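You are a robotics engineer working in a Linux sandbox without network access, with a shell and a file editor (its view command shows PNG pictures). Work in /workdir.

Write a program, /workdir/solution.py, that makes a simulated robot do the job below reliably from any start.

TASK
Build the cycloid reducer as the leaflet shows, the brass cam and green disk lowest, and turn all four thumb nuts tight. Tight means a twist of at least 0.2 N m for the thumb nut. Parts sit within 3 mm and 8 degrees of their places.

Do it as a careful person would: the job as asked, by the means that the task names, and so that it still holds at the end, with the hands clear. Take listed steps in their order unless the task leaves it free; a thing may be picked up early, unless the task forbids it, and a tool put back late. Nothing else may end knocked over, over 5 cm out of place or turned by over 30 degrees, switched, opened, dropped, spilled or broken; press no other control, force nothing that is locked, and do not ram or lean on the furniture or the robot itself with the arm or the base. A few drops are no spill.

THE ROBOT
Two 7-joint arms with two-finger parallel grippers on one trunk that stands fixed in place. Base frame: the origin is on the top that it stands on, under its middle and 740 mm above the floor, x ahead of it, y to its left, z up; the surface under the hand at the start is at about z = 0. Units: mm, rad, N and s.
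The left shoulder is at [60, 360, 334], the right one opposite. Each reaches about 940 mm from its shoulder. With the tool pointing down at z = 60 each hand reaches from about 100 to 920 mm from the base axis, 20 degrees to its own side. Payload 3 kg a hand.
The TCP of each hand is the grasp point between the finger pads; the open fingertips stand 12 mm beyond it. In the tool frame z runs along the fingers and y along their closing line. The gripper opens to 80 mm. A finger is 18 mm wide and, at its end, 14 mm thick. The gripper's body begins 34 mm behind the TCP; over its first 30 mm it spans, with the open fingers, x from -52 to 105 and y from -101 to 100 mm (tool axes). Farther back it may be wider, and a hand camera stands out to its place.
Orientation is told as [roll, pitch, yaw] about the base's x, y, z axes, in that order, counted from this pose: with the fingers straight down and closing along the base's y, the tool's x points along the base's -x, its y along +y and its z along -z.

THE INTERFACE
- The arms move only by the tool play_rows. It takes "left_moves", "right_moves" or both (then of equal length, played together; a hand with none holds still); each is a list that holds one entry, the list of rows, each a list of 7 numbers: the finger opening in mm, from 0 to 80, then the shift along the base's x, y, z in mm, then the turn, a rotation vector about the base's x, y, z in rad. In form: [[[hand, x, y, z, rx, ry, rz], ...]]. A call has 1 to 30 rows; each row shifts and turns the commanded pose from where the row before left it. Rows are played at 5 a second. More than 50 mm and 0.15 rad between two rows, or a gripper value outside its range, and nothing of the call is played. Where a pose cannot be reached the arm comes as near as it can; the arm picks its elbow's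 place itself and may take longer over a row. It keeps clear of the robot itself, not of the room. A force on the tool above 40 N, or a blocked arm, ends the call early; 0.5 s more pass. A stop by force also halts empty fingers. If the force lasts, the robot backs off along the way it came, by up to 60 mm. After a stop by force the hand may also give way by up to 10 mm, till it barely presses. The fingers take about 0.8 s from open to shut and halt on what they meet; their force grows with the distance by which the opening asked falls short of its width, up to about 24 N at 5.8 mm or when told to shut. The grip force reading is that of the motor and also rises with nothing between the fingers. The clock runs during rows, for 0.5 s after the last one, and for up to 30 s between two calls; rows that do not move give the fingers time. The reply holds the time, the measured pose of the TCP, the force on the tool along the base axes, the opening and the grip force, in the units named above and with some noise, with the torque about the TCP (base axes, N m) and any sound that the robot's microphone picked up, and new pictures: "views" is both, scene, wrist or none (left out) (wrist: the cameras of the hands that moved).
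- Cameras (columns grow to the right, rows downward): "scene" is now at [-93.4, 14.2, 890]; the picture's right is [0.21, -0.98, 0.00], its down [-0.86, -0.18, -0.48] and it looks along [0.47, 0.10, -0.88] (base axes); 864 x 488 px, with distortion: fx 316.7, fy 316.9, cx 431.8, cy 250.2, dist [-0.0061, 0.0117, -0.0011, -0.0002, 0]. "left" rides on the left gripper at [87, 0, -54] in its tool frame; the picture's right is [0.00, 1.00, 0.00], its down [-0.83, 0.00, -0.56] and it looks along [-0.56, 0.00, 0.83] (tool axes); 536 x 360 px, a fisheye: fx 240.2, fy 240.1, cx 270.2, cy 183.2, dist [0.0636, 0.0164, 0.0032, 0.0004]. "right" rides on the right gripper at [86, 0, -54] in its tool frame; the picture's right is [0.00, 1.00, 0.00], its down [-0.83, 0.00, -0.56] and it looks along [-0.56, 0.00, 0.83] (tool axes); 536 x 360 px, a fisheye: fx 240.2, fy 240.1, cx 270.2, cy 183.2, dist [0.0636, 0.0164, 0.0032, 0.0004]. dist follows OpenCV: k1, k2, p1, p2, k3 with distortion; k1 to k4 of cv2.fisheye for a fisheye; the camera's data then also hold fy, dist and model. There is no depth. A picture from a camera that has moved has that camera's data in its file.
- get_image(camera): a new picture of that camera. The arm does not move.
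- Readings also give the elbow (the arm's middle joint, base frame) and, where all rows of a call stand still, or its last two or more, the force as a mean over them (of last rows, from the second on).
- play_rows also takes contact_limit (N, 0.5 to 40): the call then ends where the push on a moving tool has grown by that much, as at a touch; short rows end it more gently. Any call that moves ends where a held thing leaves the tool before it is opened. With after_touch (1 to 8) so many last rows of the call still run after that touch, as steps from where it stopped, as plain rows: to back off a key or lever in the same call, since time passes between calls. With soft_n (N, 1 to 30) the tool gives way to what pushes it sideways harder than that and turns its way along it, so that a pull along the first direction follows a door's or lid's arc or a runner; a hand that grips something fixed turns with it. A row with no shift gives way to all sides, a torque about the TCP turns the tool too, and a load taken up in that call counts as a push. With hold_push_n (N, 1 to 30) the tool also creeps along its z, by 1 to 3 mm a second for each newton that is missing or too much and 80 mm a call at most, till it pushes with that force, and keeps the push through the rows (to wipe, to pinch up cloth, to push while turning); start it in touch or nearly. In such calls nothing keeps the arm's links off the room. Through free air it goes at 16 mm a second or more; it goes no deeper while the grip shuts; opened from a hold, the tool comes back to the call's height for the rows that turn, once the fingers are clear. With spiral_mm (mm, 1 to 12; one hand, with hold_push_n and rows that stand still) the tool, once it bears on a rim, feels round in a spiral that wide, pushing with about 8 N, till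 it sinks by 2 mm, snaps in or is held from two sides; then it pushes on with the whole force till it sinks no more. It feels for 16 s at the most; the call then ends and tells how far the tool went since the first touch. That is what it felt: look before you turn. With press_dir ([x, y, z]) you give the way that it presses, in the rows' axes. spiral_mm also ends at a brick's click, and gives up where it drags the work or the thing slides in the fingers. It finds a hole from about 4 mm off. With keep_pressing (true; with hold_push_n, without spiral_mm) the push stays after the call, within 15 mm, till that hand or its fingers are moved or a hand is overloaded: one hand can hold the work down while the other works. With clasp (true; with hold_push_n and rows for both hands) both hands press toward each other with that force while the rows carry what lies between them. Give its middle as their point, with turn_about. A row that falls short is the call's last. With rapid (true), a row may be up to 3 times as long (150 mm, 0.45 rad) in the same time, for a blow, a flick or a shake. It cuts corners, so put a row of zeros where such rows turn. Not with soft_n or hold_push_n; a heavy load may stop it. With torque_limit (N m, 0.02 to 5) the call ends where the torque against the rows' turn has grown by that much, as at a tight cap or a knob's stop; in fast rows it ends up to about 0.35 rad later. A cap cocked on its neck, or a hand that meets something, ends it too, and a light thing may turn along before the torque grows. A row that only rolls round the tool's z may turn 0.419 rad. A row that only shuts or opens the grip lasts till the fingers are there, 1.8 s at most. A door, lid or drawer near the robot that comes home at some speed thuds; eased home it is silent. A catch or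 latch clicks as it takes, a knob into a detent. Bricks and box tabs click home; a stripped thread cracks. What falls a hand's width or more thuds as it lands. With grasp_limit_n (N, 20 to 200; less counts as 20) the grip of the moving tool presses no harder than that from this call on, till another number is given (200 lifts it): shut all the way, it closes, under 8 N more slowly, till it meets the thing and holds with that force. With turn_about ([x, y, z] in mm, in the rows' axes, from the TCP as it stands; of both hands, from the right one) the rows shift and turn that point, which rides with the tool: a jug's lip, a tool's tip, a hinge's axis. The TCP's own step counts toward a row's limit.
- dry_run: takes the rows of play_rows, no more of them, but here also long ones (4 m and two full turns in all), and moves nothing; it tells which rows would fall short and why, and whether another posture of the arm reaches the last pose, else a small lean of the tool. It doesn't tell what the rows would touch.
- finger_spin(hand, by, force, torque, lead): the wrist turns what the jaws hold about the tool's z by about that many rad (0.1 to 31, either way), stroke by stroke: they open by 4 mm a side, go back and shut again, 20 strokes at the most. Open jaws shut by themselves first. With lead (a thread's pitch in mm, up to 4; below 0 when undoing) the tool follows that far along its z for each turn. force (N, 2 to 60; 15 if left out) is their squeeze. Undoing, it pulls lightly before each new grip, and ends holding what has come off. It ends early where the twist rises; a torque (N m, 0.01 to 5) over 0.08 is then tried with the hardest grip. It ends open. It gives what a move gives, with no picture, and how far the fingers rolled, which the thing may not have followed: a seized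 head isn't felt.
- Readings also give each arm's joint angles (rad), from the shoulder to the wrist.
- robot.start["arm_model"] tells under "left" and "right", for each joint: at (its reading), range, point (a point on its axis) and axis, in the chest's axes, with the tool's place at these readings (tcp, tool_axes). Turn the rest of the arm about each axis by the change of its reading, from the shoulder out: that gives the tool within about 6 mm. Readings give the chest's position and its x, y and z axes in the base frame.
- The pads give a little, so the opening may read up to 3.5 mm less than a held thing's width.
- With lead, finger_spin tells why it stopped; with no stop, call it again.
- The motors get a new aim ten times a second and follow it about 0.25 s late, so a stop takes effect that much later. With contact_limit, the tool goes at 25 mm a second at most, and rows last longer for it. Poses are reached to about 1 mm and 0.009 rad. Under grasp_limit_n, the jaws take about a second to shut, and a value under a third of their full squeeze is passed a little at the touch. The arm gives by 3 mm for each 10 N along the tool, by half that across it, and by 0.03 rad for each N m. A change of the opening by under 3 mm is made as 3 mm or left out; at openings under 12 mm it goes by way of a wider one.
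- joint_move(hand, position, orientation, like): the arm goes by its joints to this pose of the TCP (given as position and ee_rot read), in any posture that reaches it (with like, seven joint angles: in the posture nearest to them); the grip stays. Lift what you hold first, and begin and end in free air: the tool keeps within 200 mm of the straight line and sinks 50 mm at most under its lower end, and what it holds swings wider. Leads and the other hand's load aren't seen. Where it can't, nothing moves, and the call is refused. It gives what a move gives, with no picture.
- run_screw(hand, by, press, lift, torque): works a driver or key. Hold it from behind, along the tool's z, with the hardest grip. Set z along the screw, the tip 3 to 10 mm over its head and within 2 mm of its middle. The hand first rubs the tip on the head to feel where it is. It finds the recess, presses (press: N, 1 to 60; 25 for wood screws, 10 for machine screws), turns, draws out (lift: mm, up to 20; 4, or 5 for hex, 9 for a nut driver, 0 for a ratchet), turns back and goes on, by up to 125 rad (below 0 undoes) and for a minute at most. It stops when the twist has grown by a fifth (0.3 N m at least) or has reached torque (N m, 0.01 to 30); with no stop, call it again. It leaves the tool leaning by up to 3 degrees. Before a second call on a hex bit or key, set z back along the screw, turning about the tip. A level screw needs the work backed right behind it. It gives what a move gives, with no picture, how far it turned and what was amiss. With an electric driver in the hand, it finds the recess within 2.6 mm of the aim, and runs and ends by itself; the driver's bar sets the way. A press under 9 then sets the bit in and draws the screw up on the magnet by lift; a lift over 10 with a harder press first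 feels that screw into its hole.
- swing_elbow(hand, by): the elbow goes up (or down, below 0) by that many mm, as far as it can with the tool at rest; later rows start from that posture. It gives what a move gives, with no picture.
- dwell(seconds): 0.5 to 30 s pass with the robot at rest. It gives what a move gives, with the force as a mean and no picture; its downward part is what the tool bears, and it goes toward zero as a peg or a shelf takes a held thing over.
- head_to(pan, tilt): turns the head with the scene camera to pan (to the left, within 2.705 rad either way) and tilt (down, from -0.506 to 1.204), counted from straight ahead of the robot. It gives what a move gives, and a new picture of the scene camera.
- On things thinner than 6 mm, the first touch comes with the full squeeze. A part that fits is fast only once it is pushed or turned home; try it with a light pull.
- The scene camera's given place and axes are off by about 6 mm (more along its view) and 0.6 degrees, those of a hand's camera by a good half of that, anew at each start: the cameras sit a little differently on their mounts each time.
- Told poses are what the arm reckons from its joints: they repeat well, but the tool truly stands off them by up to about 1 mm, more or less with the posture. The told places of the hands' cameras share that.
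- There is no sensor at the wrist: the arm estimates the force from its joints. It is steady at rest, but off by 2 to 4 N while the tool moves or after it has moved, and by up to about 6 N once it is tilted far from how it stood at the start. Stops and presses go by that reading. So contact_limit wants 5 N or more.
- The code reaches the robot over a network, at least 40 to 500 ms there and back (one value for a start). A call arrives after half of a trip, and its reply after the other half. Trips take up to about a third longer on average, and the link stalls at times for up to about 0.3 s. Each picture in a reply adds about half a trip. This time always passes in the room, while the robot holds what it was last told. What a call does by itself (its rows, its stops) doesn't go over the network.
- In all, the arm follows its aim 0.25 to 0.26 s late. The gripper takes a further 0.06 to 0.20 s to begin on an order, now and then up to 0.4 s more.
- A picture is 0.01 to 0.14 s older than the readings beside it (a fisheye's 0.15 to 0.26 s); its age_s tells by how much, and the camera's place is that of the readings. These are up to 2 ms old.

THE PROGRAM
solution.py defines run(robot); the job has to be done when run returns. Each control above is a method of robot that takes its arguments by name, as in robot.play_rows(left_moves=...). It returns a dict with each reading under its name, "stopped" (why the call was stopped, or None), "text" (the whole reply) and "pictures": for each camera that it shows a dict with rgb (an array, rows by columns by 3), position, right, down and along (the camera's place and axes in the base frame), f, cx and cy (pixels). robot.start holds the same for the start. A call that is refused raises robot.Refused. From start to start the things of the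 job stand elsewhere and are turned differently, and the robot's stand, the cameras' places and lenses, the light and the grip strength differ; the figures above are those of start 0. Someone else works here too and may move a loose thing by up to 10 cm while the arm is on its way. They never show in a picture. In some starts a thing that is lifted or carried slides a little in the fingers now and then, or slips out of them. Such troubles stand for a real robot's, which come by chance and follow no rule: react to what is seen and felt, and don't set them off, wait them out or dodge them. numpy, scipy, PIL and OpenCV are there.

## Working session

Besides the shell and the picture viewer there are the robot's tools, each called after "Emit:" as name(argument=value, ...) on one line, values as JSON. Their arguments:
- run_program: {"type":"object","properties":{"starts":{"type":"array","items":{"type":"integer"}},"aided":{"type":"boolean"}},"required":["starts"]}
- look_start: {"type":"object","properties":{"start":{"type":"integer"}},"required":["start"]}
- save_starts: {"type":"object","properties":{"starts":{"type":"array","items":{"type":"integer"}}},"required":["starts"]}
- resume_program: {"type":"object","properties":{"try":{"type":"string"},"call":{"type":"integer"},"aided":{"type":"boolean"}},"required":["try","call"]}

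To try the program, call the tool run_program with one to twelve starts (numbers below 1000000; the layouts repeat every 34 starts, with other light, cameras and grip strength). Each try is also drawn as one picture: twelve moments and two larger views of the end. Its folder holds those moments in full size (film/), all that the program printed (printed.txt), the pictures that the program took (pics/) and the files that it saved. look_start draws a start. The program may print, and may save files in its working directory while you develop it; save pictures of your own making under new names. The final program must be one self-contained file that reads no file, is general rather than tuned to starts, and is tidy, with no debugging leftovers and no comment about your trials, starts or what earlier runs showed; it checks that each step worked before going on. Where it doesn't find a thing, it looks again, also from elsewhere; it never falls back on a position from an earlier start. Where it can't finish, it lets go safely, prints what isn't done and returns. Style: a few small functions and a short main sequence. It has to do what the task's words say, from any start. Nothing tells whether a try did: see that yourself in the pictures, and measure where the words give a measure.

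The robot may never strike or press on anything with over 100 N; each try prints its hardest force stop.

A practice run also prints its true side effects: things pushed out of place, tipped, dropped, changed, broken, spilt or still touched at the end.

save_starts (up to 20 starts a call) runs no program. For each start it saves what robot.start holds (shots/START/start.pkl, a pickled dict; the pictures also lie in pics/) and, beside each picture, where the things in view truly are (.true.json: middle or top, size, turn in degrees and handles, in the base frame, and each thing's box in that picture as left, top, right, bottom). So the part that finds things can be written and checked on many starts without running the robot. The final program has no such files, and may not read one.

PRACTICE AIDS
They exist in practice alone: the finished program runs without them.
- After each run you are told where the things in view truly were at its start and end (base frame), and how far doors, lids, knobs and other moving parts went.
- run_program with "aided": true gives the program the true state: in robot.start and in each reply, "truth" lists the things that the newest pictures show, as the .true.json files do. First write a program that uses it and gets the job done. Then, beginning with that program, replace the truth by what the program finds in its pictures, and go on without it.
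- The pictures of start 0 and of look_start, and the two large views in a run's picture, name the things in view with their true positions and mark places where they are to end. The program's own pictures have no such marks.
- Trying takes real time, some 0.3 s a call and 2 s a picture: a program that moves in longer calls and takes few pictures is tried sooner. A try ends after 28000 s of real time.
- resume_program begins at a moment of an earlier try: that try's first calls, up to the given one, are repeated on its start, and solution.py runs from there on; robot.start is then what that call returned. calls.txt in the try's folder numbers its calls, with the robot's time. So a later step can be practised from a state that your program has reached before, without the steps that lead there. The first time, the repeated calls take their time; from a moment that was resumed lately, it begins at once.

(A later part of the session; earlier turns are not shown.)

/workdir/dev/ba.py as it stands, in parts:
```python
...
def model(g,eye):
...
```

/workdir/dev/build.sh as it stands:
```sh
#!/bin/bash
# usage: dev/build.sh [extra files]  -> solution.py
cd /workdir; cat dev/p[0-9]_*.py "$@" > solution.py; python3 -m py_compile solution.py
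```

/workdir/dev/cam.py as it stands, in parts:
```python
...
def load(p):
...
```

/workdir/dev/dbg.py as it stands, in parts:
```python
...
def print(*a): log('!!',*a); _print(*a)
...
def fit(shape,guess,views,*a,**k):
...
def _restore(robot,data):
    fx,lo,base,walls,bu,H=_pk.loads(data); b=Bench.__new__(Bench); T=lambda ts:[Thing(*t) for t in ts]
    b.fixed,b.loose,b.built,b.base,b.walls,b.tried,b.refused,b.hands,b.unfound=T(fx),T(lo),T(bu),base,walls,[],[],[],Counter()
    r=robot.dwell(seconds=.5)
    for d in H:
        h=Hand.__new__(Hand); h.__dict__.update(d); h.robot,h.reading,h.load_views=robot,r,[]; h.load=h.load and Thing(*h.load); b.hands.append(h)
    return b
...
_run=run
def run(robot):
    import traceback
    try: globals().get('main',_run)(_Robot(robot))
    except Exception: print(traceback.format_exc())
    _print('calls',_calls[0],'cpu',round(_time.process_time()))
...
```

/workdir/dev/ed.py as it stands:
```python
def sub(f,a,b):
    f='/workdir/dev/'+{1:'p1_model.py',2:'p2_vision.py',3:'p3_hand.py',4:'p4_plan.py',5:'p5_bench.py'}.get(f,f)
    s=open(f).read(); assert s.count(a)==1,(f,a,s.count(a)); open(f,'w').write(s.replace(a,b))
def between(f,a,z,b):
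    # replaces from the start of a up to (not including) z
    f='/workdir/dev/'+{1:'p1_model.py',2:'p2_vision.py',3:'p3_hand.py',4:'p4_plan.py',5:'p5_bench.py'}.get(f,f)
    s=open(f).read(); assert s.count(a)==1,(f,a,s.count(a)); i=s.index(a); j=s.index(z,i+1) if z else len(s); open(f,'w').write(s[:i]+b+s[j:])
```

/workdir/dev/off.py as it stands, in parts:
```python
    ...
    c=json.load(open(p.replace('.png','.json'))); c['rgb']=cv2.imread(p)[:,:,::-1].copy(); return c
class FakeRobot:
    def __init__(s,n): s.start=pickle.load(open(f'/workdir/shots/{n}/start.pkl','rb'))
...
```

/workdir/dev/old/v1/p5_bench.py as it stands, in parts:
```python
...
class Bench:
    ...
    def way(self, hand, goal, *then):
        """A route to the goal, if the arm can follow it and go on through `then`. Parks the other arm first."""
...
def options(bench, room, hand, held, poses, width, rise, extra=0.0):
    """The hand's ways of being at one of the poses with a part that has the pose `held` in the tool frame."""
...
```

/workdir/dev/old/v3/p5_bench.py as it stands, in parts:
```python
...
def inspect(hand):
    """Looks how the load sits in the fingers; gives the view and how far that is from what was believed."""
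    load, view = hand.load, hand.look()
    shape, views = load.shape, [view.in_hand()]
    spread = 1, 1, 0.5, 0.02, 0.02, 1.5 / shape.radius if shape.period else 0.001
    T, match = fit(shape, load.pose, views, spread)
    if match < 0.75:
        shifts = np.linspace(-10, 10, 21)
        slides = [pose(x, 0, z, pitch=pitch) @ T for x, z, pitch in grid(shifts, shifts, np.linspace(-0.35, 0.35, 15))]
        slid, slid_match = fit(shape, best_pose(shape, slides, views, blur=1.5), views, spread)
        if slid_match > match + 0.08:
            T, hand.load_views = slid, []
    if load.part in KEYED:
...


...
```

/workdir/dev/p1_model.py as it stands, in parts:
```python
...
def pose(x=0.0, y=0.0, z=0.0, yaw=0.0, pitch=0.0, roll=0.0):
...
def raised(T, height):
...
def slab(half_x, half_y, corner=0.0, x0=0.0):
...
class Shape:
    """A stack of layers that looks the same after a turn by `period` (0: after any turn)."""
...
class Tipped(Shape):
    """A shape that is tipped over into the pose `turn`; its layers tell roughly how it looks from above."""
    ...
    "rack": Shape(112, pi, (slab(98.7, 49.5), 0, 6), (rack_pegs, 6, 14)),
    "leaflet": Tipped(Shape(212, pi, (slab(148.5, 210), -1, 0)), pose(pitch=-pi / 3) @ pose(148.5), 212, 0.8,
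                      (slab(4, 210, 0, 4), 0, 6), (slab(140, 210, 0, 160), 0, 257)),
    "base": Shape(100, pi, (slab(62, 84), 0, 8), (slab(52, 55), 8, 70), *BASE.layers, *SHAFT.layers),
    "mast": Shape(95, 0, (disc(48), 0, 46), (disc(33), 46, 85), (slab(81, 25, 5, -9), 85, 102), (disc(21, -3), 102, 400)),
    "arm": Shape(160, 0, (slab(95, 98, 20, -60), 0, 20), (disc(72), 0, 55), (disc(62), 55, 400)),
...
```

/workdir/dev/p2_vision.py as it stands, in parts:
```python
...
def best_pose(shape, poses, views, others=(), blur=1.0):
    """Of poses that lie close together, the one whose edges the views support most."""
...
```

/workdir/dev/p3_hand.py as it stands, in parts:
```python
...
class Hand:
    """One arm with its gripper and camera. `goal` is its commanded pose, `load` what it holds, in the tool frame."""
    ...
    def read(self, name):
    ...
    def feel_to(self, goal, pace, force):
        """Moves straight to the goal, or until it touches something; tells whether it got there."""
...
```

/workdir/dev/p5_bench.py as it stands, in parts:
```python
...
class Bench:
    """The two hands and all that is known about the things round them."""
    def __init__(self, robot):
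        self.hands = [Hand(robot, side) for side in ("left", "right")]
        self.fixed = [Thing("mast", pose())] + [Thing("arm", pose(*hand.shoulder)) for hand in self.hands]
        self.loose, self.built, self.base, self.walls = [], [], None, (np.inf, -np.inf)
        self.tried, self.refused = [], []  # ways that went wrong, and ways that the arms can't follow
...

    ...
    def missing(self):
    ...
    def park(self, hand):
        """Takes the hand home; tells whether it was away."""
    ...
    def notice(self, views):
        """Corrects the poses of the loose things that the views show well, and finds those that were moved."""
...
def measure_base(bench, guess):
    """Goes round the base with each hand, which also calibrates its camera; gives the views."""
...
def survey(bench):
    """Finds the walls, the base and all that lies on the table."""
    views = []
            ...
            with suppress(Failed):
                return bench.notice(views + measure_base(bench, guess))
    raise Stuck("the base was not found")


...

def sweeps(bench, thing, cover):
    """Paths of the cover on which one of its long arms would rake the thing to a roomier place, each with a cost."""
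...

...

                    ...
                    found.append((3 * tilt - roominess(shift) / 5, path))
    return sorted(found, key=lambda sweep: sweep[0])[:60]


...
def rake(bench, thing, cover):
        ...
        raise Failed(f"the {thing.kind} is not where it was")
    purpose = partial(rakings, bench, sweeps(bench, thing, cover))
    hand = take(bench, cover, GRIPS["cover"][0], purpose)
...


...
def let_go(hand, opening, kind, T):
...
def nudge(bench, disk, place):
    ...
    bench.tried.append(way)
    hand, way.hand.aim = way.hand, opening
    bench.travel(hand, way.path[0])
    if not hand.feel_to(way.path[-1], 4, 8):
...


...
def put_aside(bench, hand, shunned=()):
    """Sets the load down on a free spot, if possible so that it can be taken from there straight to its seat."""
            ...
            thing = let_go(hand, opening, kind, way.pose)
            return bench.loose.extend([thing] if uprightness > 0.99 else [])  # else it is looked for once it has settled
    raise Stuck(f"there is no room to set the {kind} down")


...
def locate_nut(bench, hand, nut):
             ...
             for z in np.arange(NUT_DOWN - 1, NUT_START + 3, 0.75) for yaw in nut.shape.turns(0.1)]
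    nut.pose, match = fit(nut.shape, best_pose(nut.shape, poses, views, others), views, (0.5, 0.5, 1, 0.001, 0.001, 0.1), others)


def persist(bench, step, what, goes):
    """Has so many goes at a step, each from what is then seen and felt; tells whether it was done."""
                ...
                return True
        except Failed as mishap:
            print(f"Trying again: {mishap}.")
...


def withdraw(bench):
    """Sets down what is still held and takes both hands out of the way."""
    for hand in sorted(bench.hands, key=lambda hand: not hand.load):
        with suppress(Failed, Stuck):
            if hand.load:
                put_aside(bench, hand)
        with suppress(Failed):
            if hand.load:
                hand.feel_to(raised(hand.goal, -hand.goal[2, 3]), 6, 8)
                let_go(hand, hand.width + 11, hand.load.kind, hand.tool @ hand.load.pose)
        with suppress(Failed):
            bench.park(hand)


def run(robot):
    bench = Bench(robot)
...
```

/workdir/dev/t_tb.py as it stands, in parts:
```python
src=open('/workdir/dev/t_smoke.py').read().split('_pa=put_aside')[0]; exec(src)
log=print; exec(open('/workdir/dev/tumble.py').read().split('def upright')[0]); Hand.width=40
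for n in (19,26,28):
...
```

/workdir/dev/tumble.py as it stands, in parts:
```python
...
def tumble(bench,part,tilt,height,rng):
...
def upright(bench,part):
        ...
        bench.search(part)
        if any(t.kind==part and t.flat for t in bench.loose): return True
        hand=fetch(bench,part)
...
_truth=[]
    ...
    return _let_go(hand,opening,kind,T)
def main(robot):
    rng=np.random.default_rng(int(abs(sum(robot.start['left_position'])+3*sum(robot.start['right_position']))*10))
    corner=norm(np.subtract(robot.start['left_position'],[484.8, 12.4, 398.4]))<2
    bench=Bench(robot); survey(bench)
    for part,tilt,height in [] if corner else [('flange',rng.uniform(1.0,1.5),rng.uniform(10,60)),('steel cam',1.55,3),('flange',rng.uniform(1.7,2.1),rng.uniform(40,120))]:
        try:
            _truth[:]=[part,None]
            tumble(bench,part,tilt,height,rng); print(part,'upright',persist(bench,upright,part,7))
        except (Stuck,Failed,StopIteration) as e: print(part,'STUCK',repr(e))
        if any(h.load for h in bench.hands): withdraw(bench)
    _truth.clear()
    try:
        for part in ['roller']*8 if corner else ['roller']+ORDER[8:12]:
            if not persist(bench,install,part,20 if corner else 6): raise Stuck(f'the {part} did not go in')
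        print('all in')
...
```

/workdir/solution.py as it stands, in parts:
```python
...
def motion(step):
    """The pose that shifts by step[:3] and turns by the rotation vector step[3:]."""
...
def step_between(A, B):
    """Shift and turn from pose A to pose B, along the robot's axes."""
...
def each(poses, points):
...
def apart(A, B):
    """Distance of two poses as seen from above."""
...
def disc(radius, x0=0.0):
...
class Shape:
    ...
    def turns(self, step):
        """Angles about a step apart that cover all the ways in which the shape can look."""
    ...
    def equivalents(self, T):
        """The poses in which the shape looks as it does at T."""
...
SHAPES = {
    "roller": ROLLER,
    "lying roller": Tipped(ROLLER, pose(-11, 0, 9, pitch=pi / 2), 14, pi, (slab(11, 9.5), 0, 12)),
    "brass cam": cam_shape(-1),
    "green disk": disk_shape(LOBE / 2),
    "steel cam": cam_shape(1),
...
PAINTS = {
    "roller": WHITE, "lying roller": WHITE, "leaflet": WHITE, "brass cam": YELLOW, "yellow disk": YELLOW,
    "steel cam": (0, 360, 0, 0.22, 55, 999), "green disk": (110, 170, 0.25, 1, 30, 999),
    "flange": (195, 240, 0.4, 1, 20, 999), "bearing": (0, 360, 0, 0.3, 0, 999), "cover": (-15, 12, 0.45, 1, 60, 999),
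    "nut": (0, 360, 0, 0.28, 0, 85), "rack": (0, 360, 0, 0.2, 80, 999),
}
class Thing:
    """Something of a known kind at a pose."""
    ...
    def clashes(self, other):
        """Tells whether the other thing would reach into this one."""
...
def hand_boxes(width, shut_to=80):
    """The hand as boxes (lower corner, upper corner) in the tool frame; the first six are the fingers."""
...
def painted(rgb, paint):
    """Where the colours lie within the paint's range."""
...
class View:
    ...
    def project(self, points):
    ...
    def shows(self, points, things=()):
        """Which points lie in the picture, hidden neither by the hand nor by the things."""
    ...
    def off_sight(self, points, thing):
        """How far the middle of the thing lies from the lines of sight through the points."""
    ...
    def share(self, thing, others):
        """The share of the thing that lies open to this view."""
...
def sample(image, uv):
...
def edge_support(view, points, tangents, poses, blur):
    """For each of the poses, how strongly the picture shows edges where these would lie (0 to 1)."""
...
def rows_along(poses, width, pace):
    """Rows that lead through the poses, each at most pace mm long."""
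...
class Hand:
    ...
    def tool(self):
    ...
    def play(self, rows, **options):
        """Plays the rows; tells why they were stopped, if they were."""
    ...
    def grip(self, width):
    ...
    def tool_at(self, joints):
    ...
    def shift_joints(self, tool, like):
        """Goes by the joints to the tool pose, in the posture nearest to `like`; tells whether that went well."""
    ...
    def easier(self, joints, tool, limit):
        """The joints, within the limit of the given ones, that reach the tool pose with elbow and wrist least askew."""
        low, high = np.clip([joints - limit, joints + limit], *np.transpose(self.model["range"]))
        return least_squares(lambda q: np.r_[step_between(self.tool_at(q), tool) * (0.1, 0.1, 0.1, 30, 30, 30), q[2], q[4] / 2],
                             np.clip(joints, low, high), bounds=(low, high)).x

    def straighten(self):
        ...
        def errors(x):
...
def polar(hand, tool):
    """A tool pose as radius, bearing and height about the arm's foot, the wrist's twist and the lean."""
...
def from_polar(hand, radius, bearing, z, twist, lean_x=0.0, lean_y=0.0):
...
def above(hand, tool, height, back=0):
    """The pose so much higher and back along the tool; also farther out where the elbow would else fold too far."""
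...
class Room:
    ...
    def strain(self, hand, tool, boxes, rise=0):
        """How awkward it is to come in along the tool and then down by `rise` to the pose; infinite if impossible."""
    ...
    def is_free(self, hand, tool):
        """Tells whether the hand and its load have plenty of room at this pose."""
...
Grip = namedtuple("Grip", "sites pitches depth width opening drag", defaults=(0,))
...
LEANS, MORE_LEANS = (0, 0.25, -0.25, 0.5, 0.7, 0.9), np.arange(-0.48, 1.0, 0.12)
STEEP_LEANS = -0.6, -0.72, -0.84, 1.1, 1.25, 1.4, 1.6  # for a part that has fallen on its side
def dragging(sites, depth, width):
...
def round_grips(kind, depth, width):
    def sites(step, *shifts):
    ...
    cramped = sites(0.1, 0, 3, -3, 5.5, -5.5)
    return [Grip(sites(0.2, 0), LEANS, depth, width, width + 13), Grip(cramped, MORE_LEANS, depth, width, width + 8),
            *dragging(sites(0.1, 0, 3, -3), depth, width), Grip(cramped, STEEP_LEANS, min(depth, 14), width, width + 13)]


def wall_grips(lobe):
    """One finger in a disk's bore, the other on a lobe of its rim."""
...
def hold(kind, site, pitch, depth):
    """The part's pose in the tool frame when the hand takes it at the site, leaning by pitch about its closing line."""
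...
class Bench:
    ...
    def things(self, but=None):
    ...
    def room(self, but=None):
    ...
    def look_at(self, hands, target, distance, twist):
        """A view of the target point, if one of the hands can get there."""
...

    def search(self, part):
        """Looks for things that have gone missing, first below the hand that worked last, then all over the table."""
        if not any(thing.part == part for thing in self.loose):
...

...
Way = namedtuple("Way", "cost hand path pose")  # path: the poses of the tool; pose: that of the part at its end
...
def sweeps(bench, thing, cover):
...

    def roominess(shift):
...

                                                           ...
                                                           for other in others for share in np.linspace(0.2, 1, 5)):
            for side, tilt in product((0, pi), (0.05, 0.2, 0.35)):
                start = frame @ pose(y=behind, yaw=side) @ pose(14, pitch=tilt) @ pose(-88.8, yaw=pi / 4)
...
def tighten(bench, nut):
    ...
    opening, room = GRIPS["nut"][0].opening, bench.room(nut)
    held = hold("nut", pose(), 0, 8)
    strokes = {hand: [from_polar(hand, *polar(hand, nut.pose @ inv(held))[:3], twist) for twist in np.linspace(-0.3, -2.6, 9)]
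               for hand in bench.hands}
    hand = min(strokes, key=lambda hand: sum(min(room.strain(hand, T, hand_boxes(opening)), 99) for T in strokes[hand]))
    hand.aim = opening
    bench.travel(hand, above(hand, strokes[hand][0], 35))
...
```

```bash
cd /workdir/dev; cat > /tmp/e4.py <<'EOF'
exec(open('/workdir/dev/ed.py').read())
sub(5,"def sweeps(bench","def rake_paths(bench")
sub(5,"partial(rakings, bench, sweeps(bench, thing, cover))","partial(rakings, bench, rake_paths(bench, thing, cover))")
sub(5,"key=lambda sweep: sweep[0])[:60]","key=lambda option: option[0])[:60]")
sub(5,'''    nut.pose, match = fit(nut.shape, best_pose(nut.shape, poses, views, others), views, (0.5, 0.5, 1, 0.001, 0.001, 0.1), others)
''','''    guess = best_pose(nut.shape, poses, views, others)
    nut.pose = fit(nut.shape, guess, views, (0.5, 0.5, 1, 0.001, 0.001, 0.1), others)[0]
''')
sub(5,'''            return bench.loose.extend([thing] if uprightness > 0.99 else [])  # else it is looked for once it has settled
''','''            if uprightness > 0.99:  # else it is looked for once it has settled
                bench.loose.append(thing)
            return
''')
sub(5,'''                return bench.notice(views + measure_base(bench, guess))
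''','''                bench.notice(views + measure_base(bench, guess))
                return
''')
sub(5,'''    hand, way.hand.aim = way.hand, opening
''','''    hand = way.hand
    hand.aim = opening
''')
sub(5,'''        self.hands = [Hand(robot, side) for side in ("left", "right")]
''','''        self.hands = [Hand(robot, side) for side in ("left", "right")]
        self.mishaps = Failed, robot.Refused
''')
sub(5,"        except Failed as mishap:","        except bench.mishaps as mishap:")
between(5,"def withdraw(bench)","def run(robot)",'''def withdraw(bench):
    """Sets down what is still held and takes both hands out of the way."""
    for hand in sorted(bench.hands, key=lambda hand: not hand.load):
        with suppress(Stuck, *bench.mishaps):
            if hand.load:
                put_aside(bench, hand)
        with suppress(*bench.mishaps):
            if hand.load:
                hand.feel_to(raised(hand.goal, -hand.goal[2, 3]), 6, 8)
                let_go(hand, hand.width + 11, hand.load.kind, hand.tool @ hand.load.pose)
        with suppress(*bench.mishaps):
            bench.park(hand)


''')
sub(1,'''    "leaflet": Tipped(Shape(212, pi, (slab(148.5, 210), -1, 0)), pose(pitch=-pi / 3) @ pose(148.5), 212, 0.8,
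                      (slab(4, 210, 0, 4), 0, 6), (slab(140, 210, 0, 160), 0, 257)),
''','''    "leaflet": Tipped(Shape(212, pi, (slab(148.5, 210), -1, 0)), pose(pitch=-pi / 3) @ pose(148.5), 212,
                      0.8,  # not a true period: it faces the robot, give or take half of this
                      (slab(4, 210, 0, 4), 0, 6), (slab(140, 210, 0, 160), 0, 257)),
''')
s=open('dbg.py').read().replace("    r=robot.dwell(seconds=.5)","    b.mishaps=Failed,robot.Refused; r=robot.dwell(seconds=.5)"); open('dbg.py','w').write(s)
EOF
python3 /tmp/e4.py; grep -l "sweeps(" *.py; python3 - <<'EOF'
import glob
for f in sorted(glob.glob('/workdir/dev/p[0-9]_*.py')):
    L=open(f).read().split('\n')
    for i,l in enumerate(L):
        if len(l)>120: print(f[-11:-3],i+1,len(l)); print(l)
EOF
```

```text
t_r2.py
t_r4.py
t_rake.py
t_rake2.py
p1_model 279 122
    "mast": Shape(95, 0, (disc(48), 0, 46), (disc(33), 46, 85), (slab(81, 25, 5, -9), 85, 102), (disc(21, -3), 102, 400)),
p1_model 316 127
        return max([0] + [self.pose[2, 3] + top for figure, _, top, _, _ in self.shape.layers if top < z and figure(x, y) < 0])
p1_model 321 125
        return any(((figure(x, y) < -1) & (bottom < z) & (z < top)).any() for figure, bottom, top, _, _ in self.shape.layers)
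2_vision 155 128
        return np.concatenate([edge_support(view, points, tangents, poses[k:k + 500], blur) for k in range(0, len(poses), 500)])
2_vision 184 133
    masks = [cv2.blur(cv2.dilate(np.float32(painted(view.tones ** 2 - 8, PAINTS[kind])), np.ones((9, 9))), (5, 5)) for view in views]
2_vision 192 138
                support += edge_support(view, points, tangents, poses, blur) + sample(mask, view.project(each(poses, points))).mean(1) / 2
2_vision 197 128
        poses = [T @ motion(random.normal(0, (0, 0, 0, turn, turn, turn * 40 / shape.radius))) for T in poses for _ in range(3)]
2_vision 240 124
                weight = cv2.GaussianBlur(np.float32(weight).reshape(len(xs), -1), (3, 3), 0.5) ** 2 / (weight.max() + 1e-9)
2_vision 264 122
        peaks = sorted(np.argwhere((score == maximum_filter(score, 9)) & (score > 0.2)), key=lambda at: -score[tuple(at)])
/p3_hand 28 121
        self.easy_twist = -np.mean(self.model["range"][6]) * round(np.dot(self.model["axis"][6], self.model_tool[:3, 2]))
/p3_hand 117 123
            self.reading = self.robot.joint_move(hand=self.side, position=tool[:3, 3].tolist(), orientation=turns.tolist(),
/p3_hand 126 128
        return least_squares(lambda q: np.r_[step_between(self.tool_at(q), tool) * (0.1, 0.1, 0.1, 30, 30, 30), q[2], q[4] / 2],
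/p3_hand 138 122
            if min(abs(better - joints).max(), abs(joints - before).max()) < least or not self.shift_joints(tool, better):
/p3_hand 144 124
        self.play(rows_along([self.goal, raised(self.goal, max(0, 400 - self.goal[2, 3]))], self.aim, 30), contact_limit=15)
/p4_plan 66 124
        least = min(20, low[6:, 2].min(), arm[:, 2].min() - 65, self.tall.query(arm, distance_upper_bound=80)[0].min() - 55,
/p4_plan 100 121
        """Poses that lead round the arm's foot to the goal, higher up or farther ahead where something is in the way."""
/p4_plan 108 127
            lifts = [next((lift for lift in range(0, 300, 15) if self.is_free(hand, above(hand, T, lift))), None) for T in way]
/p4_plan 132 122
        return [pose(yaw=yaw) @ pose(shift) for yaw in np.arange(0, SHAPES[kind].period or 0.2, step) for shift in shifts]
/p4_plan 135 121
            *dragging(sites(0.1, 0, 3, -3), depth, width), Grip(cramped, STEEP_LEANS, min(depth, 14), width, width + 13)]
p5_bench 6 124
TILTS = {"flange": (0.2, 1.2, 2.15, pi), "roller": (0.2, 1.2, 1.5)}  # at which they are likely to come to rest after a fall
p5_bench 86 124
            options.append((room.strain(hand, tool, hand_boxes(80, 0)) + 3 * abs(lean) + hand.goal[2, 3] / 100, hand, tool))
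p5_bench 135 122
        return view.share(thing, self.things()) < 0.55 or any(view.off_sight(top, other) < min(other.shape.radius + 2, 30)
p5_bench 172 121
        """Scores and points at which something of the part's colour and roughly its outline shows, and nothing known."""
p5_bench 177 128
        return [(score, spot) for score, spot in sightings if norm(spot[:2] - self.base[:2, 3]) < (750 if spot[2] < 80 else 100)
p5_bench 222 125
        rounds = [sum((bench.look_at([hand], guess[:3, 3] + (0, 0, 85), 165, twist) for twist in (-1.8, -0.6, 0.6, 1.8)), [])
p5_bench 270 121
    """The hand's ways of coming from above and behind to one of the poses of a part that is `held` in the tool frame."""
p5_bench 280 127
    return [T for place in places if all(apart(place, other) > 10 for other in taken) for T in SHAPES[part].equivalents(place)]
p5_bench 293 125
    """Plans for taking a thing with a grip; only those for which purpose(room, hand, held) gives ways to go on, if given."""
p5_bench 327 126
        if roominess(shift) > roominess(0) + 8 and not any(other.clashes(Thing(thing.kind, pose(*share * shift) @ thing.pose))
p5_bench 344 122
        ways.append(Way(cost + sum(room.strain(hand, tool, hand_boxes(17)) for tool in tools[2:4]), hand, tools, path[2]))
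p5_bench 349 123
    """The pose, in the tool frame, of the spot below the load as it is set down: upright if possible, else on its side."""
p5_bench 389 122
    """Takes a part of this kind, if it can in a way that suits its seat, else in any way, else one that is in the way."""
p5_bench 394 121
    gaps = {thing: apart(thing.pose, wanted[0].pose) - thing.shape.radius for thing in bench.loose if thing.part != part}
p5_bench 457 123
    hand.load, hand.load_views = Thing(thing.part, pose(y=-grip.drag) @ inv(hand.tool) @ thing.pose @ thing.shape.turn), []
p5_bench 463 121
    """Looks how the load sits in the fingers; gives the view and how far that is from what was believed, if it shows."""
p5_bench 489 128
        found, match = fit(flange.shape, base @ inv(bench.base) @ flange.pose, [view], (2, 2, 0.3, 0.002, 0.002, 0.001), others)
p5_bench 526 122
    """Looks, if need be from several sides, whether the thing sits right down on its seat; if not, it counts as loose."""
p5_bench 613 126
    strokes = {hand: [from_polar(hand, *polar(hand, nut.pose @ inv(held))[:3], twist) for twist in np.linspace(-0.3, -2.6, 9)]
```

```bash
cd /workdir/dev; sed -i 's/sweeps(/rake_paths(/' t_r4.py; cat > /tmp/e5.py <<'EOF'
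exec(open('/workdir/dev/ed.py').read())
sub(1,'''(slab(81, 25, 5, -9), 85, 102), (disc(21, -3), 102, 400)),''','''(slab(81, 25, 5, -9), 85, 102),
                  (disc(21, -3), 102, 400)),''')
sub(1,'''        return max([0] + [self.pose[2, 3] + top for figure, _, top, _, _ in self.shape.layers if top < z and figure(x, y) < 0])
''','''        tops = [layer.top for layer in self.shape.layers if layer.top < z and layer.figure(x, y) < 0]
        return max([0] + [self.pose[2, 3] + top for top in tops])
''')
sub(1,'''        return any(((figure(x, y) < -1) & (bottom < z) & (z < top)).any() for figure, bottom, top, _, _ in self.shape.layers)
''','''        return any(((figure(x, y) < -1) & (bottom < z) & (z < top)).any()
                   for figure, bottom, top, _, _ in self.shape.layers)
''')
sub(2,'''        return np.concatenate([edge_support(view, points, tangents, poses[k:k + 500], blur) for k in range(0, len(poses), 500)])
''','''        batches = [poses[k:k + 500] for k in range(0, len(poses), 500)]
        return np.concatenate([edge_support(view, points, tangents, batch, blur) for batch in batches])
''')
sub(2,'''    masks = [cv2.blur(cv2.dilate(np.float32(painted(view.tones ** 2 - 8, PAINTS[kind])), np.ones((9, 9))), (5, 5)) for view in views]
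''','''    masks = [np.float32(painted(view.tones ** 2 - 8, PAINTS[kind])) for view in views]
    masks = [cv2.blur(cv2.dilate(mask, np.ones((9, 9))), (5, 5)) for mask in masks]
''')
sub(2,'''                support += edge_support(view, points, tangents, poses, blur) + sample(mask, view.project(each(poses, points))).mean(1) / 2
''','''                support += edge_support(view, points, tangents, poses, blur)
                support += sample(mask, view.project(each(poses, points))).mean(1) / 2
''')
sub(2,'''        poses = [T @ motion(random.normal(0, (0, 0, 0, turn, turn, turn * 40 / shape.radius))) for T in poses for _ in range(3)]
''','''        scatter = 0, 0, 0, turn, turn, turn * 40 / shape.radius
        poses = [T @ motion(random.normal(0, scatter)) for T in poses for _ in range(3)]
''')
sub(2,'''                weight = cv2.GaussianBlur(np.float32(weight).reshape(len(xs), -1), (3, 3), 0.5) ** 2 / (weight.max() + 1e-9)
''','''                weight = np.float32(weight).reshape(len(xs), -1)
                weight = cv2.GaussianBlur(weight, (3, 3), 0.5) ** 2 / (weight.max() + 1e-9)
''')
sub(2,'''        peaks = sorted(np.argwhere((score == maximum_filter(score, 9)) & (score > 0.2)), key=lambda at: -score[tuple(at)])
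''','''        peaks = np.argwhere((score == maximum_filter(score, 9)) & (score > 0.2))
        peaks = sorted(peaks, key=lambda at: -score[tuple(at)])
''')
sub(3,'''        self.easy_twist = -np.mean(self.model["range"][6]) * round(np.dot(self.model["axis"][6], self.model_tool[:3, 2]))
''','''        wrist_sense = round(np.dot(self.model["axis"][6], self.model_tool[:3, 2]))
        self.easy_twist = -np.mean(self.model["range"][6]) * wrist_sense
''')
sub(3,'''            self.reading = self.robot.joint_move(hand=self.side, position=tool[:3, 3].tolist(), orientation=turns.tolist(),
                                                 like=like.tolist())
''','''            self.reading = self.robot.joint_move(hand=self.side, position=tool[:3, 3].tolist(),
                                                 orientation=turns.tolist(), like=like.tolist())
''')
sub(3,'''        low, high = np.clip([joints - limit, joints + limit], *np.transpose(self.model["range"]))
        return least_squares(lambda q: np.r_[step_between(self.tool_at(q), tool) * (0.1, 0.1, 0.1, 30, 30, 30), q[2], q[4] / 2],
                             np.clip(joints, low, high), bounds=(low, high)).x
''','''        def errors(q):
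            return np.r_[step_between(self.tool_at(q), tool) * (0.1, 0.1, 0.1, 30, 30, 30), q[2], q[4] / 2]
        low, high = np.clip([joints - limit, joints + limit], *np.transpose(self.model["range"]))
        return least_squares(errors, np.clip(joints, low, high), bounds=(low, high)).x
''')
sub(3,'''            if min(abs(better - joints).max(), abs(joints - before).max()) < least or not self.shift_joints(tool, better):
''','''            gain = min(abs(better - joints).max(), abs(joints - before).max())
            if gain < least or not self.shift_joints(tool, better):
''')
sub(3,'''        self.play(rows_along([self.goal, raised(self.goal, max(0, 400 - self.goal[2, 3]))], self.aim, 30), contact_limit=15)
''','''        high = raised(self.goal, max(0, 400 - self.goal[2, 3]))
        self.play(rows_along([self.goal, high], self.aim, 30), contact_limit=15)
''')
sub(4,'''        least = min(20, low[6:, 2].min(), arm[:, 2].min() - 65, self.tall.query(arm, distance_upper_bound=80)[0].min() - 55,
''','''        least = min(20, low[6:, 2].min(), arm[:, 2].min() - 65,
                    self.tall.query(arm, distance_upper_bound=80)[0].min() - 55,
''')
sub(4,"Poses that lead round the arm's foot to the goal, higher up or farther ahead where something is in the way.","Poses that lead round the arm's foot to the goal, higher up or farther ahead where things are in the way.")
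sub(4,'''            lifts = [next((lift for lift in range(0, 300, 15) if self.is_free(hand, above(hand, T, lift))), None) for T in way]
''','''            lifts = [next((lift for lift in range(0, 300, 15) if self.is_free(hand, above(hand, T, lift))), None)
                     for T in way]
''')
sub(4,'''        return [pose(yaw=yaw) @ pose(shift) for yaw in np.arange(0, SHAPES[kind].period or 0.2, step) for shift in shifts]
''','''        yaws = np.arange(0, SHAPES[kind].period or 0.2, step)
        return [pose(yaw=yaw) @ pose(shift) for yaw in yaws for shift in shifts]
''')
sub(4,'''    return [Grip(sites(0.2, 0), LEANS, depth, width, width + 13), Grip(cramped, MORE_LEANS, depth, width, width + 8),
            *dragging(sites(0.1, 0, 3, -3), depth, width), Grip(cramped, STEEP_LEANS, min(depth, 14), width, width + 13)]
''','''    return [Grip(sites(0.2, 0), LEANS, depth, width, width + 13),
            Grip(cramped, MORE_LEANS, depth, width, width + 8),
            *dragging(sites(0.1, 0, 3, -3), depth, width),
            Grip(cramped, STEEP_LEANS, min(depth, 14), width, width + 13)]
''')
sub(5,"  # at which they are likely to come to rest after a fall","  # at which they may come to rest after a fall")
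sub(5,'''            options.append((room.strain(hand, tool, hand_boxes(80, 0)) + 3 * abs(lean) + hand.goal[2, 3] / 100, hand, tool))
''','''            cost = room.strain(hand, tool, hand_boxes(80, 0)) + 3 * abs(lean) + hand.goal[2, 3] / 100
            options.append((cost, hand, tool))
''')
between(5,"        return view.share(thing, self.things()) < 0.55 or any(","\n    def search",'''        return (view.share(thing, self.things()) < 0.55
                or any(view.off_sight(top, other) < min(other.shape.radius + 2, 30) for other in self.loose + self.built))
'''.replace("        return (view.share(thing, self.things()) < 0.55\n                or any(view.off_sight(top, other) < min(other.shape.radius + 2, 30) for other in self.loose + self.built))",
"        return view.share(thing, self.things()) < 0.55 or any(\n            view.off_sight(top, other) < min(other.shape.radius + 2, 30) for other in self.loose + self.built)"))
sub(5,"Scores and points at which something of the part's colour and roughly its outline shows, and nothing known.","Scores and points at which something unknown of the part's colour and roughly its outline shows.")
sub(5,'''        return [(score, spot) for score, spot in sightings if norm(spot[:2] - self.base[:2, 3]) < (750 if spot[2] < 80 else 100)
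''','''        return [(score, spot) for score, spot in sightings
                if norm(spot[:2] - self.base[:2, 3]) < (750 if spot[2] < 80 else 100)
''')
sub(5,'''        rounds = [sum((bench.look_at([hand], guess[:3, 3] + (0, 0, 85), 165, twist) for twist in (-1.8, -0.6, 0.6, 1.8)), [])
''','''        top = guess[:3, 3] + (0, 0, 85)
        rounds = [[view for twist in (-1.8, -0.6, 0.6, 1.8) for view in bench.look_at([hand], top, 165, twist)]
''')
sub(5,"The hand's ways of coming from above and behind to one of the poses of a part that is `held` in the tool frame.","The hand's ways of coming from above and behind to one of the poses of a part, `held` in the tool frame.")
sub(5,'''    return [T for place in places if all(apart(place, other) > 10 for other in taken) for T in SHAPES[part].equivalents(place)]
''','''    return [T for place in places if all(apart(place, other) > 10 for other in taken)
            for T in SHAPES[part].equivalents(place)]
''')
sub(5,"Plans for taking a thing with a grip; only those for which purpose(room, hand, held) gives ways to go on, if given.","Plans for taking a thing with a grip; if there is a purpose(room, hand, held), it has to give ways to go on.")
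between(5,"        if roominess(shift) > roominess(0) + 8 and","            for side, tilt in",'''        stages = [Thing(thing.kind, pose(*share * shift) @ thing.pose) for share in np.linspace(0.2, 1, 5)]
        if roominess(shift) > roominess(0) + 8 and not any(A.clashes(B) for A, B in product(others, stages)):
''')
sub(5,'''        ways.append(Way(cost + sum(room.strain(hand, tool, hand_boxes(17)) for tool in tools[2:4]), hand, tools, path[2]))
''','''        strain = sum(room.strain(hand, tool, hand_boxes(17)) for tool in tools[2:4])
        ways.append(Way(cost + strain, hand, tools, path[2]))
''')
sub(5,"The pose, in the tool frame, of the spot below the load as it is set down: upright if possible, else on its side.","The pose, in the tool frame, of the spot on which the load is set down: upright if possible, else lying.")
sub(5,"Takes a part of this kind, if it can in a way that suits its seat, else in any way, else one that is in the way.","Takes a part of this kind in a way that suits its seat, else in any way, else a part that is in the way.")
sub(5,'''    gaps = {thing: apart(thing.pose, wanted[0].pose) - thing.shape.radius for thing in bench.loose if thing.part != part}
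''','''    gaps = {thing: apart(thing.pose, wanted[0].pose) - thing.shape.radius
            for thing in bench.loose if thing.part != part}
''')
sub(5,'''    hand.load, hand.load_views = Thing(thing.part, pose(y=-grip.drag) @ inv(hand.tool) @ thing.pose @ thing.shape.turn), []
''','''    hand.load = Thing(thing.part, pose(y=-grip.drag) @ inv(hand.tool) @ thing.pose @ thing.shape.turn)
    hand.load_views = []
''')
sub(5,"Looks how the load sits in the fingers; gives the view and how far that is from what was believed, if it shows.","Looks how the load sits in the fingers; gives the view and how far that is from what was believed.")
sub(5,'''        found, match = fit(flange.shape, base @ inv(bench.base) @ flange.pose, [view], (2, 2, 0.3, 0.002, 0.002, 0.001), others)
''','''        guess = base @ inv(bench.base) @ flange.pose
        found, match = fit(flange.shape, guess, [view], (2, 2, 0.3, 0.002, 0.002, 0.001), others)
''')
sub(5,"Looks, if need be from several sides, whether the thing sits right down on its seat; if not, it counts as loose.","Looks, if need be from several sides, whether the thing sits right down on its seat; else it counts as loose.")
sub(5,'''    held = hold("nut", pose(), 0, 8)
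    strokes = {hand: [from_polar(hand, *polar(hand, nut.pose @ inv(held))[:3], twist) for twist in np.linspace(-0.3, -2.6, 9)]
               for hand in bench.hands}
    hand = min(strokes, key=lambda hand: sum(min(room.strain(hand, T, hand_boxes(opening)), 99) for T in strokes[hand]))
''','''    held, twists = hold("nut", pose(), 0, 8), np.linspace(-0.3, -2.6, 9)
    strokes = {hand: [from_polar(hand, *polar(hand, nut.pose @ inv(held))[:3], twist) for twist in twists]
               for hand in bench.hands}
    hand = min(strokes, key=lambda hand: sum(min(room.strain(hand, T, hand_boxes(opening)), 99) for T in strokes[hand]))
''')
EOF
python3 /tmp/e5.py; awk 'length>120 {print FILENAME": "FNR": "length}' p[0-9]_*.py; cd ..; dev/build.sh; python3 -m pyflakes solution.py 2>&1 | head; python3 - <<'EOF'
import ast,re,collections
s=open('/workdir/solution.py').read(); t=ast.parse(s)
names=collections.Counter(re.findall(r'[A-Za-z_][A-Za-z_0-9]*',s))
for n in ast.walk(t):
    if isinstance(n,(ast.FunctionDef,ast.ClassDef)) and names[n.name]<2: print('unused',n.name)
    if isinstance(n,(ast.Import,ast.ImportFrom)):
        for a in n.names:
            if names[a.asname or a.name]<2: print('unused import',a.name)
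    if isinstance(n,ast.Name) and isinstance(n.ctx,ast.Store) and names[n.id]<2: print('unused var',n.id)
    if isinstance(n,ast.Attribute) and isinstance(n.ctx,ast.Store) and names[n.attr]<2: print('unused attr',n.attr)
print(sorted(((n.end_lineno-n.lineno+1,n.name) for n in ast.walk(t) if isinstance(n,ast.FunctionDef)),reverse=True)[:10], len(s.split('\n')))
EOF
cat dev/t_smoke.py
```

```text
python3.13: No module named pyflakes
unused run
[(27, 'calibrate'), (25, 'tilted_pose'), (22, 'tighten'), (22, 'rake_paths'), (22, 'insert'), (20, 'put_aside'), (19, 'likely'), (19, 'fetch'), (18, 'search'), (18, 'inspect')] 1681
exec(open('/workdir/dev/off.py').read())
# smoke test of the planning code with a robot that always says yes
Hand.reaches=lambda h,p:True
Hand.straighten=lambda h:None
def mv(h,*p,**k): h.goal=p[-1]
Hand.move=mv
def ft(h,g,*a): h.goal=g; return True
Hand.feel_to=ft
Hand.tool=property(lambda h:h.__dict__.get('goal',h.model_tool))
def gr(h,w): h.aim=w
Hand.grip=gr
def grasp(bench,hand,thing,grip,held):
    bench.travel(hand,above(hand,thing.pose@inv(held),10,FAR)); hand.goal=thing.pose@inv(held)
    bench.loose.remove(thing); hand.load=Thing(thing.part,pose(y=-grip.drag)@held@thing.shape.turn); hand.goal=above(hand,hand.goal,10,NEAR)
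inspect=lambda h:(None,0)
true_seat=lambda b,h,v,p:p
def check_seat(b,h,t,a): b.built.append(t); return True
Bench.look_at=lambda *a:[]
Bench.search=lambda *a:None
Hand.askew=0
_pa=put_aside
def put_aside(b,h):
    k=h.load.kind; n=len(b.loose); _pa(b,h)
    if len(b.loose)==n: b.loose.append(Thing(k,pose(*h.goal[:2,3]))); print('  (not upright)')
    print('  aside',k)
for n in map(int,sys.argv[1:]):
    B=load_bench(n); t=time.time()
    try:
        for part in ORDER:
            if not persist(B,install,part,20): print('FAIL',part); break
    except Stuck as e: print('STUCK',e)
    print(n,len(B.built),round(time.time()-t),flush=True)
```

```bash
cd /workdir/dev; sed -i 's/^def put_aside(b,h):/def put_aside(b,h,*a):/; s/_pa(b,h)$/_pa(b,h,*a)/' t_smoke.py; (OMP_NUM_THREADS=1 timeout 500 python3 t_smoke.py 2 > /tmp/a0.txt 2>&1 &); OMP_NUM_THREADS=1 python3 t_smoke.py 21 28; cat /tmp/a0.txt
python3 - <<'EOF'
s=open('/workdir/dev/tumble.py').read()
i=s.index("_off={"); s=s[:i]+'''def main(robot):
    rng=np.random.default_rng(int(abs(sum(robot.start['left_position'])+3*sum(robot.start['right_position']))*10)+1)
    bench=Bench(robot); survey(bench)
    if any(t.kind=='roller' and apart(t.pose,pose(*h.shoulder))<122 for t in bench.loose for h in bench.hands):
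        globals()['Bench']=lambda r:bench; globals()['survey']=lambda b:None; return _run(robot)
    other=str(rng.choice(['steel cam','bearing','nut','brass cam']))
    for part,tilt,height in [('flange',rng.uniform(1.7,2.1),rng.uniform(40,120)),(other,1.55,3),('flange',rng.uniform(1.0,1.5),rng.uniform(10,60))]:
        try:
            _truth[:]=[part if part!='nut' else 'zzz',None]
            tumble(bench,part,tilt,height,rng); print(part,'upright',persist(bench,upright,part,8))
        except (Stuck,Failed,StopIteration) as e: print(part,'STUCK',repr(e))
        if any(h.load for h in bench.hands): withdraw(bench)
    withdraw(bench)
'''
s=s.replace("if any(t.kind==part and t.flat for t in bench.loose): return True","if not bench.missing()[part] and all(t.flat for t in bench.loose if t.part==part): return True")
open('/workdir/dev/tumble.py','w').write(s)
EOF
```

```text
Traceback (most recent call last):
  File "/workdir/dev/t_smoke.py", line 27, in <module>
    B=load_bench(n); t=time.time()
  File "<string>", line 54, in load_bench
  File "<string>", line 1006, in __init__
AttributeError: 'FakeRobot' object has no attribute 'Refused'
Traceback (most recent call last):
  File "/workdir/dev/t_smoke.py", line 27, in <module>
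    B=load_bench(n); t=time.time()
  File "<string>", line 54, in load_bench
  File "<string>", line 1006, in __init__
AttributeError: 'FakeRobot' object has no attribute 'Refused'
```

```bash
cd /workdir/dev; sed -i 's/^class FakeRobot:/class FakeRobot:\n    Refused=KeyboardInterrupt/' off.py; (OMP_NUM_THREADS=1 timeout 500 python3 t_smoke.py 2 > /tmp/a0.txt 2>&1 &); OMP_NUM_THREADS=1 python3 t_smoke.py 21 28; sleep 20; cat /tmp/a0.txt
```

```text
  aside yellow disk
21 19 127
  aside yellow disk
28 19 115
  aside green disk
  aside steel cam
2 19 101
```

```bash
cd /workdir; dev/build.sh dev/dbg.py dev/tumble.py
```

```text
(no output)
```

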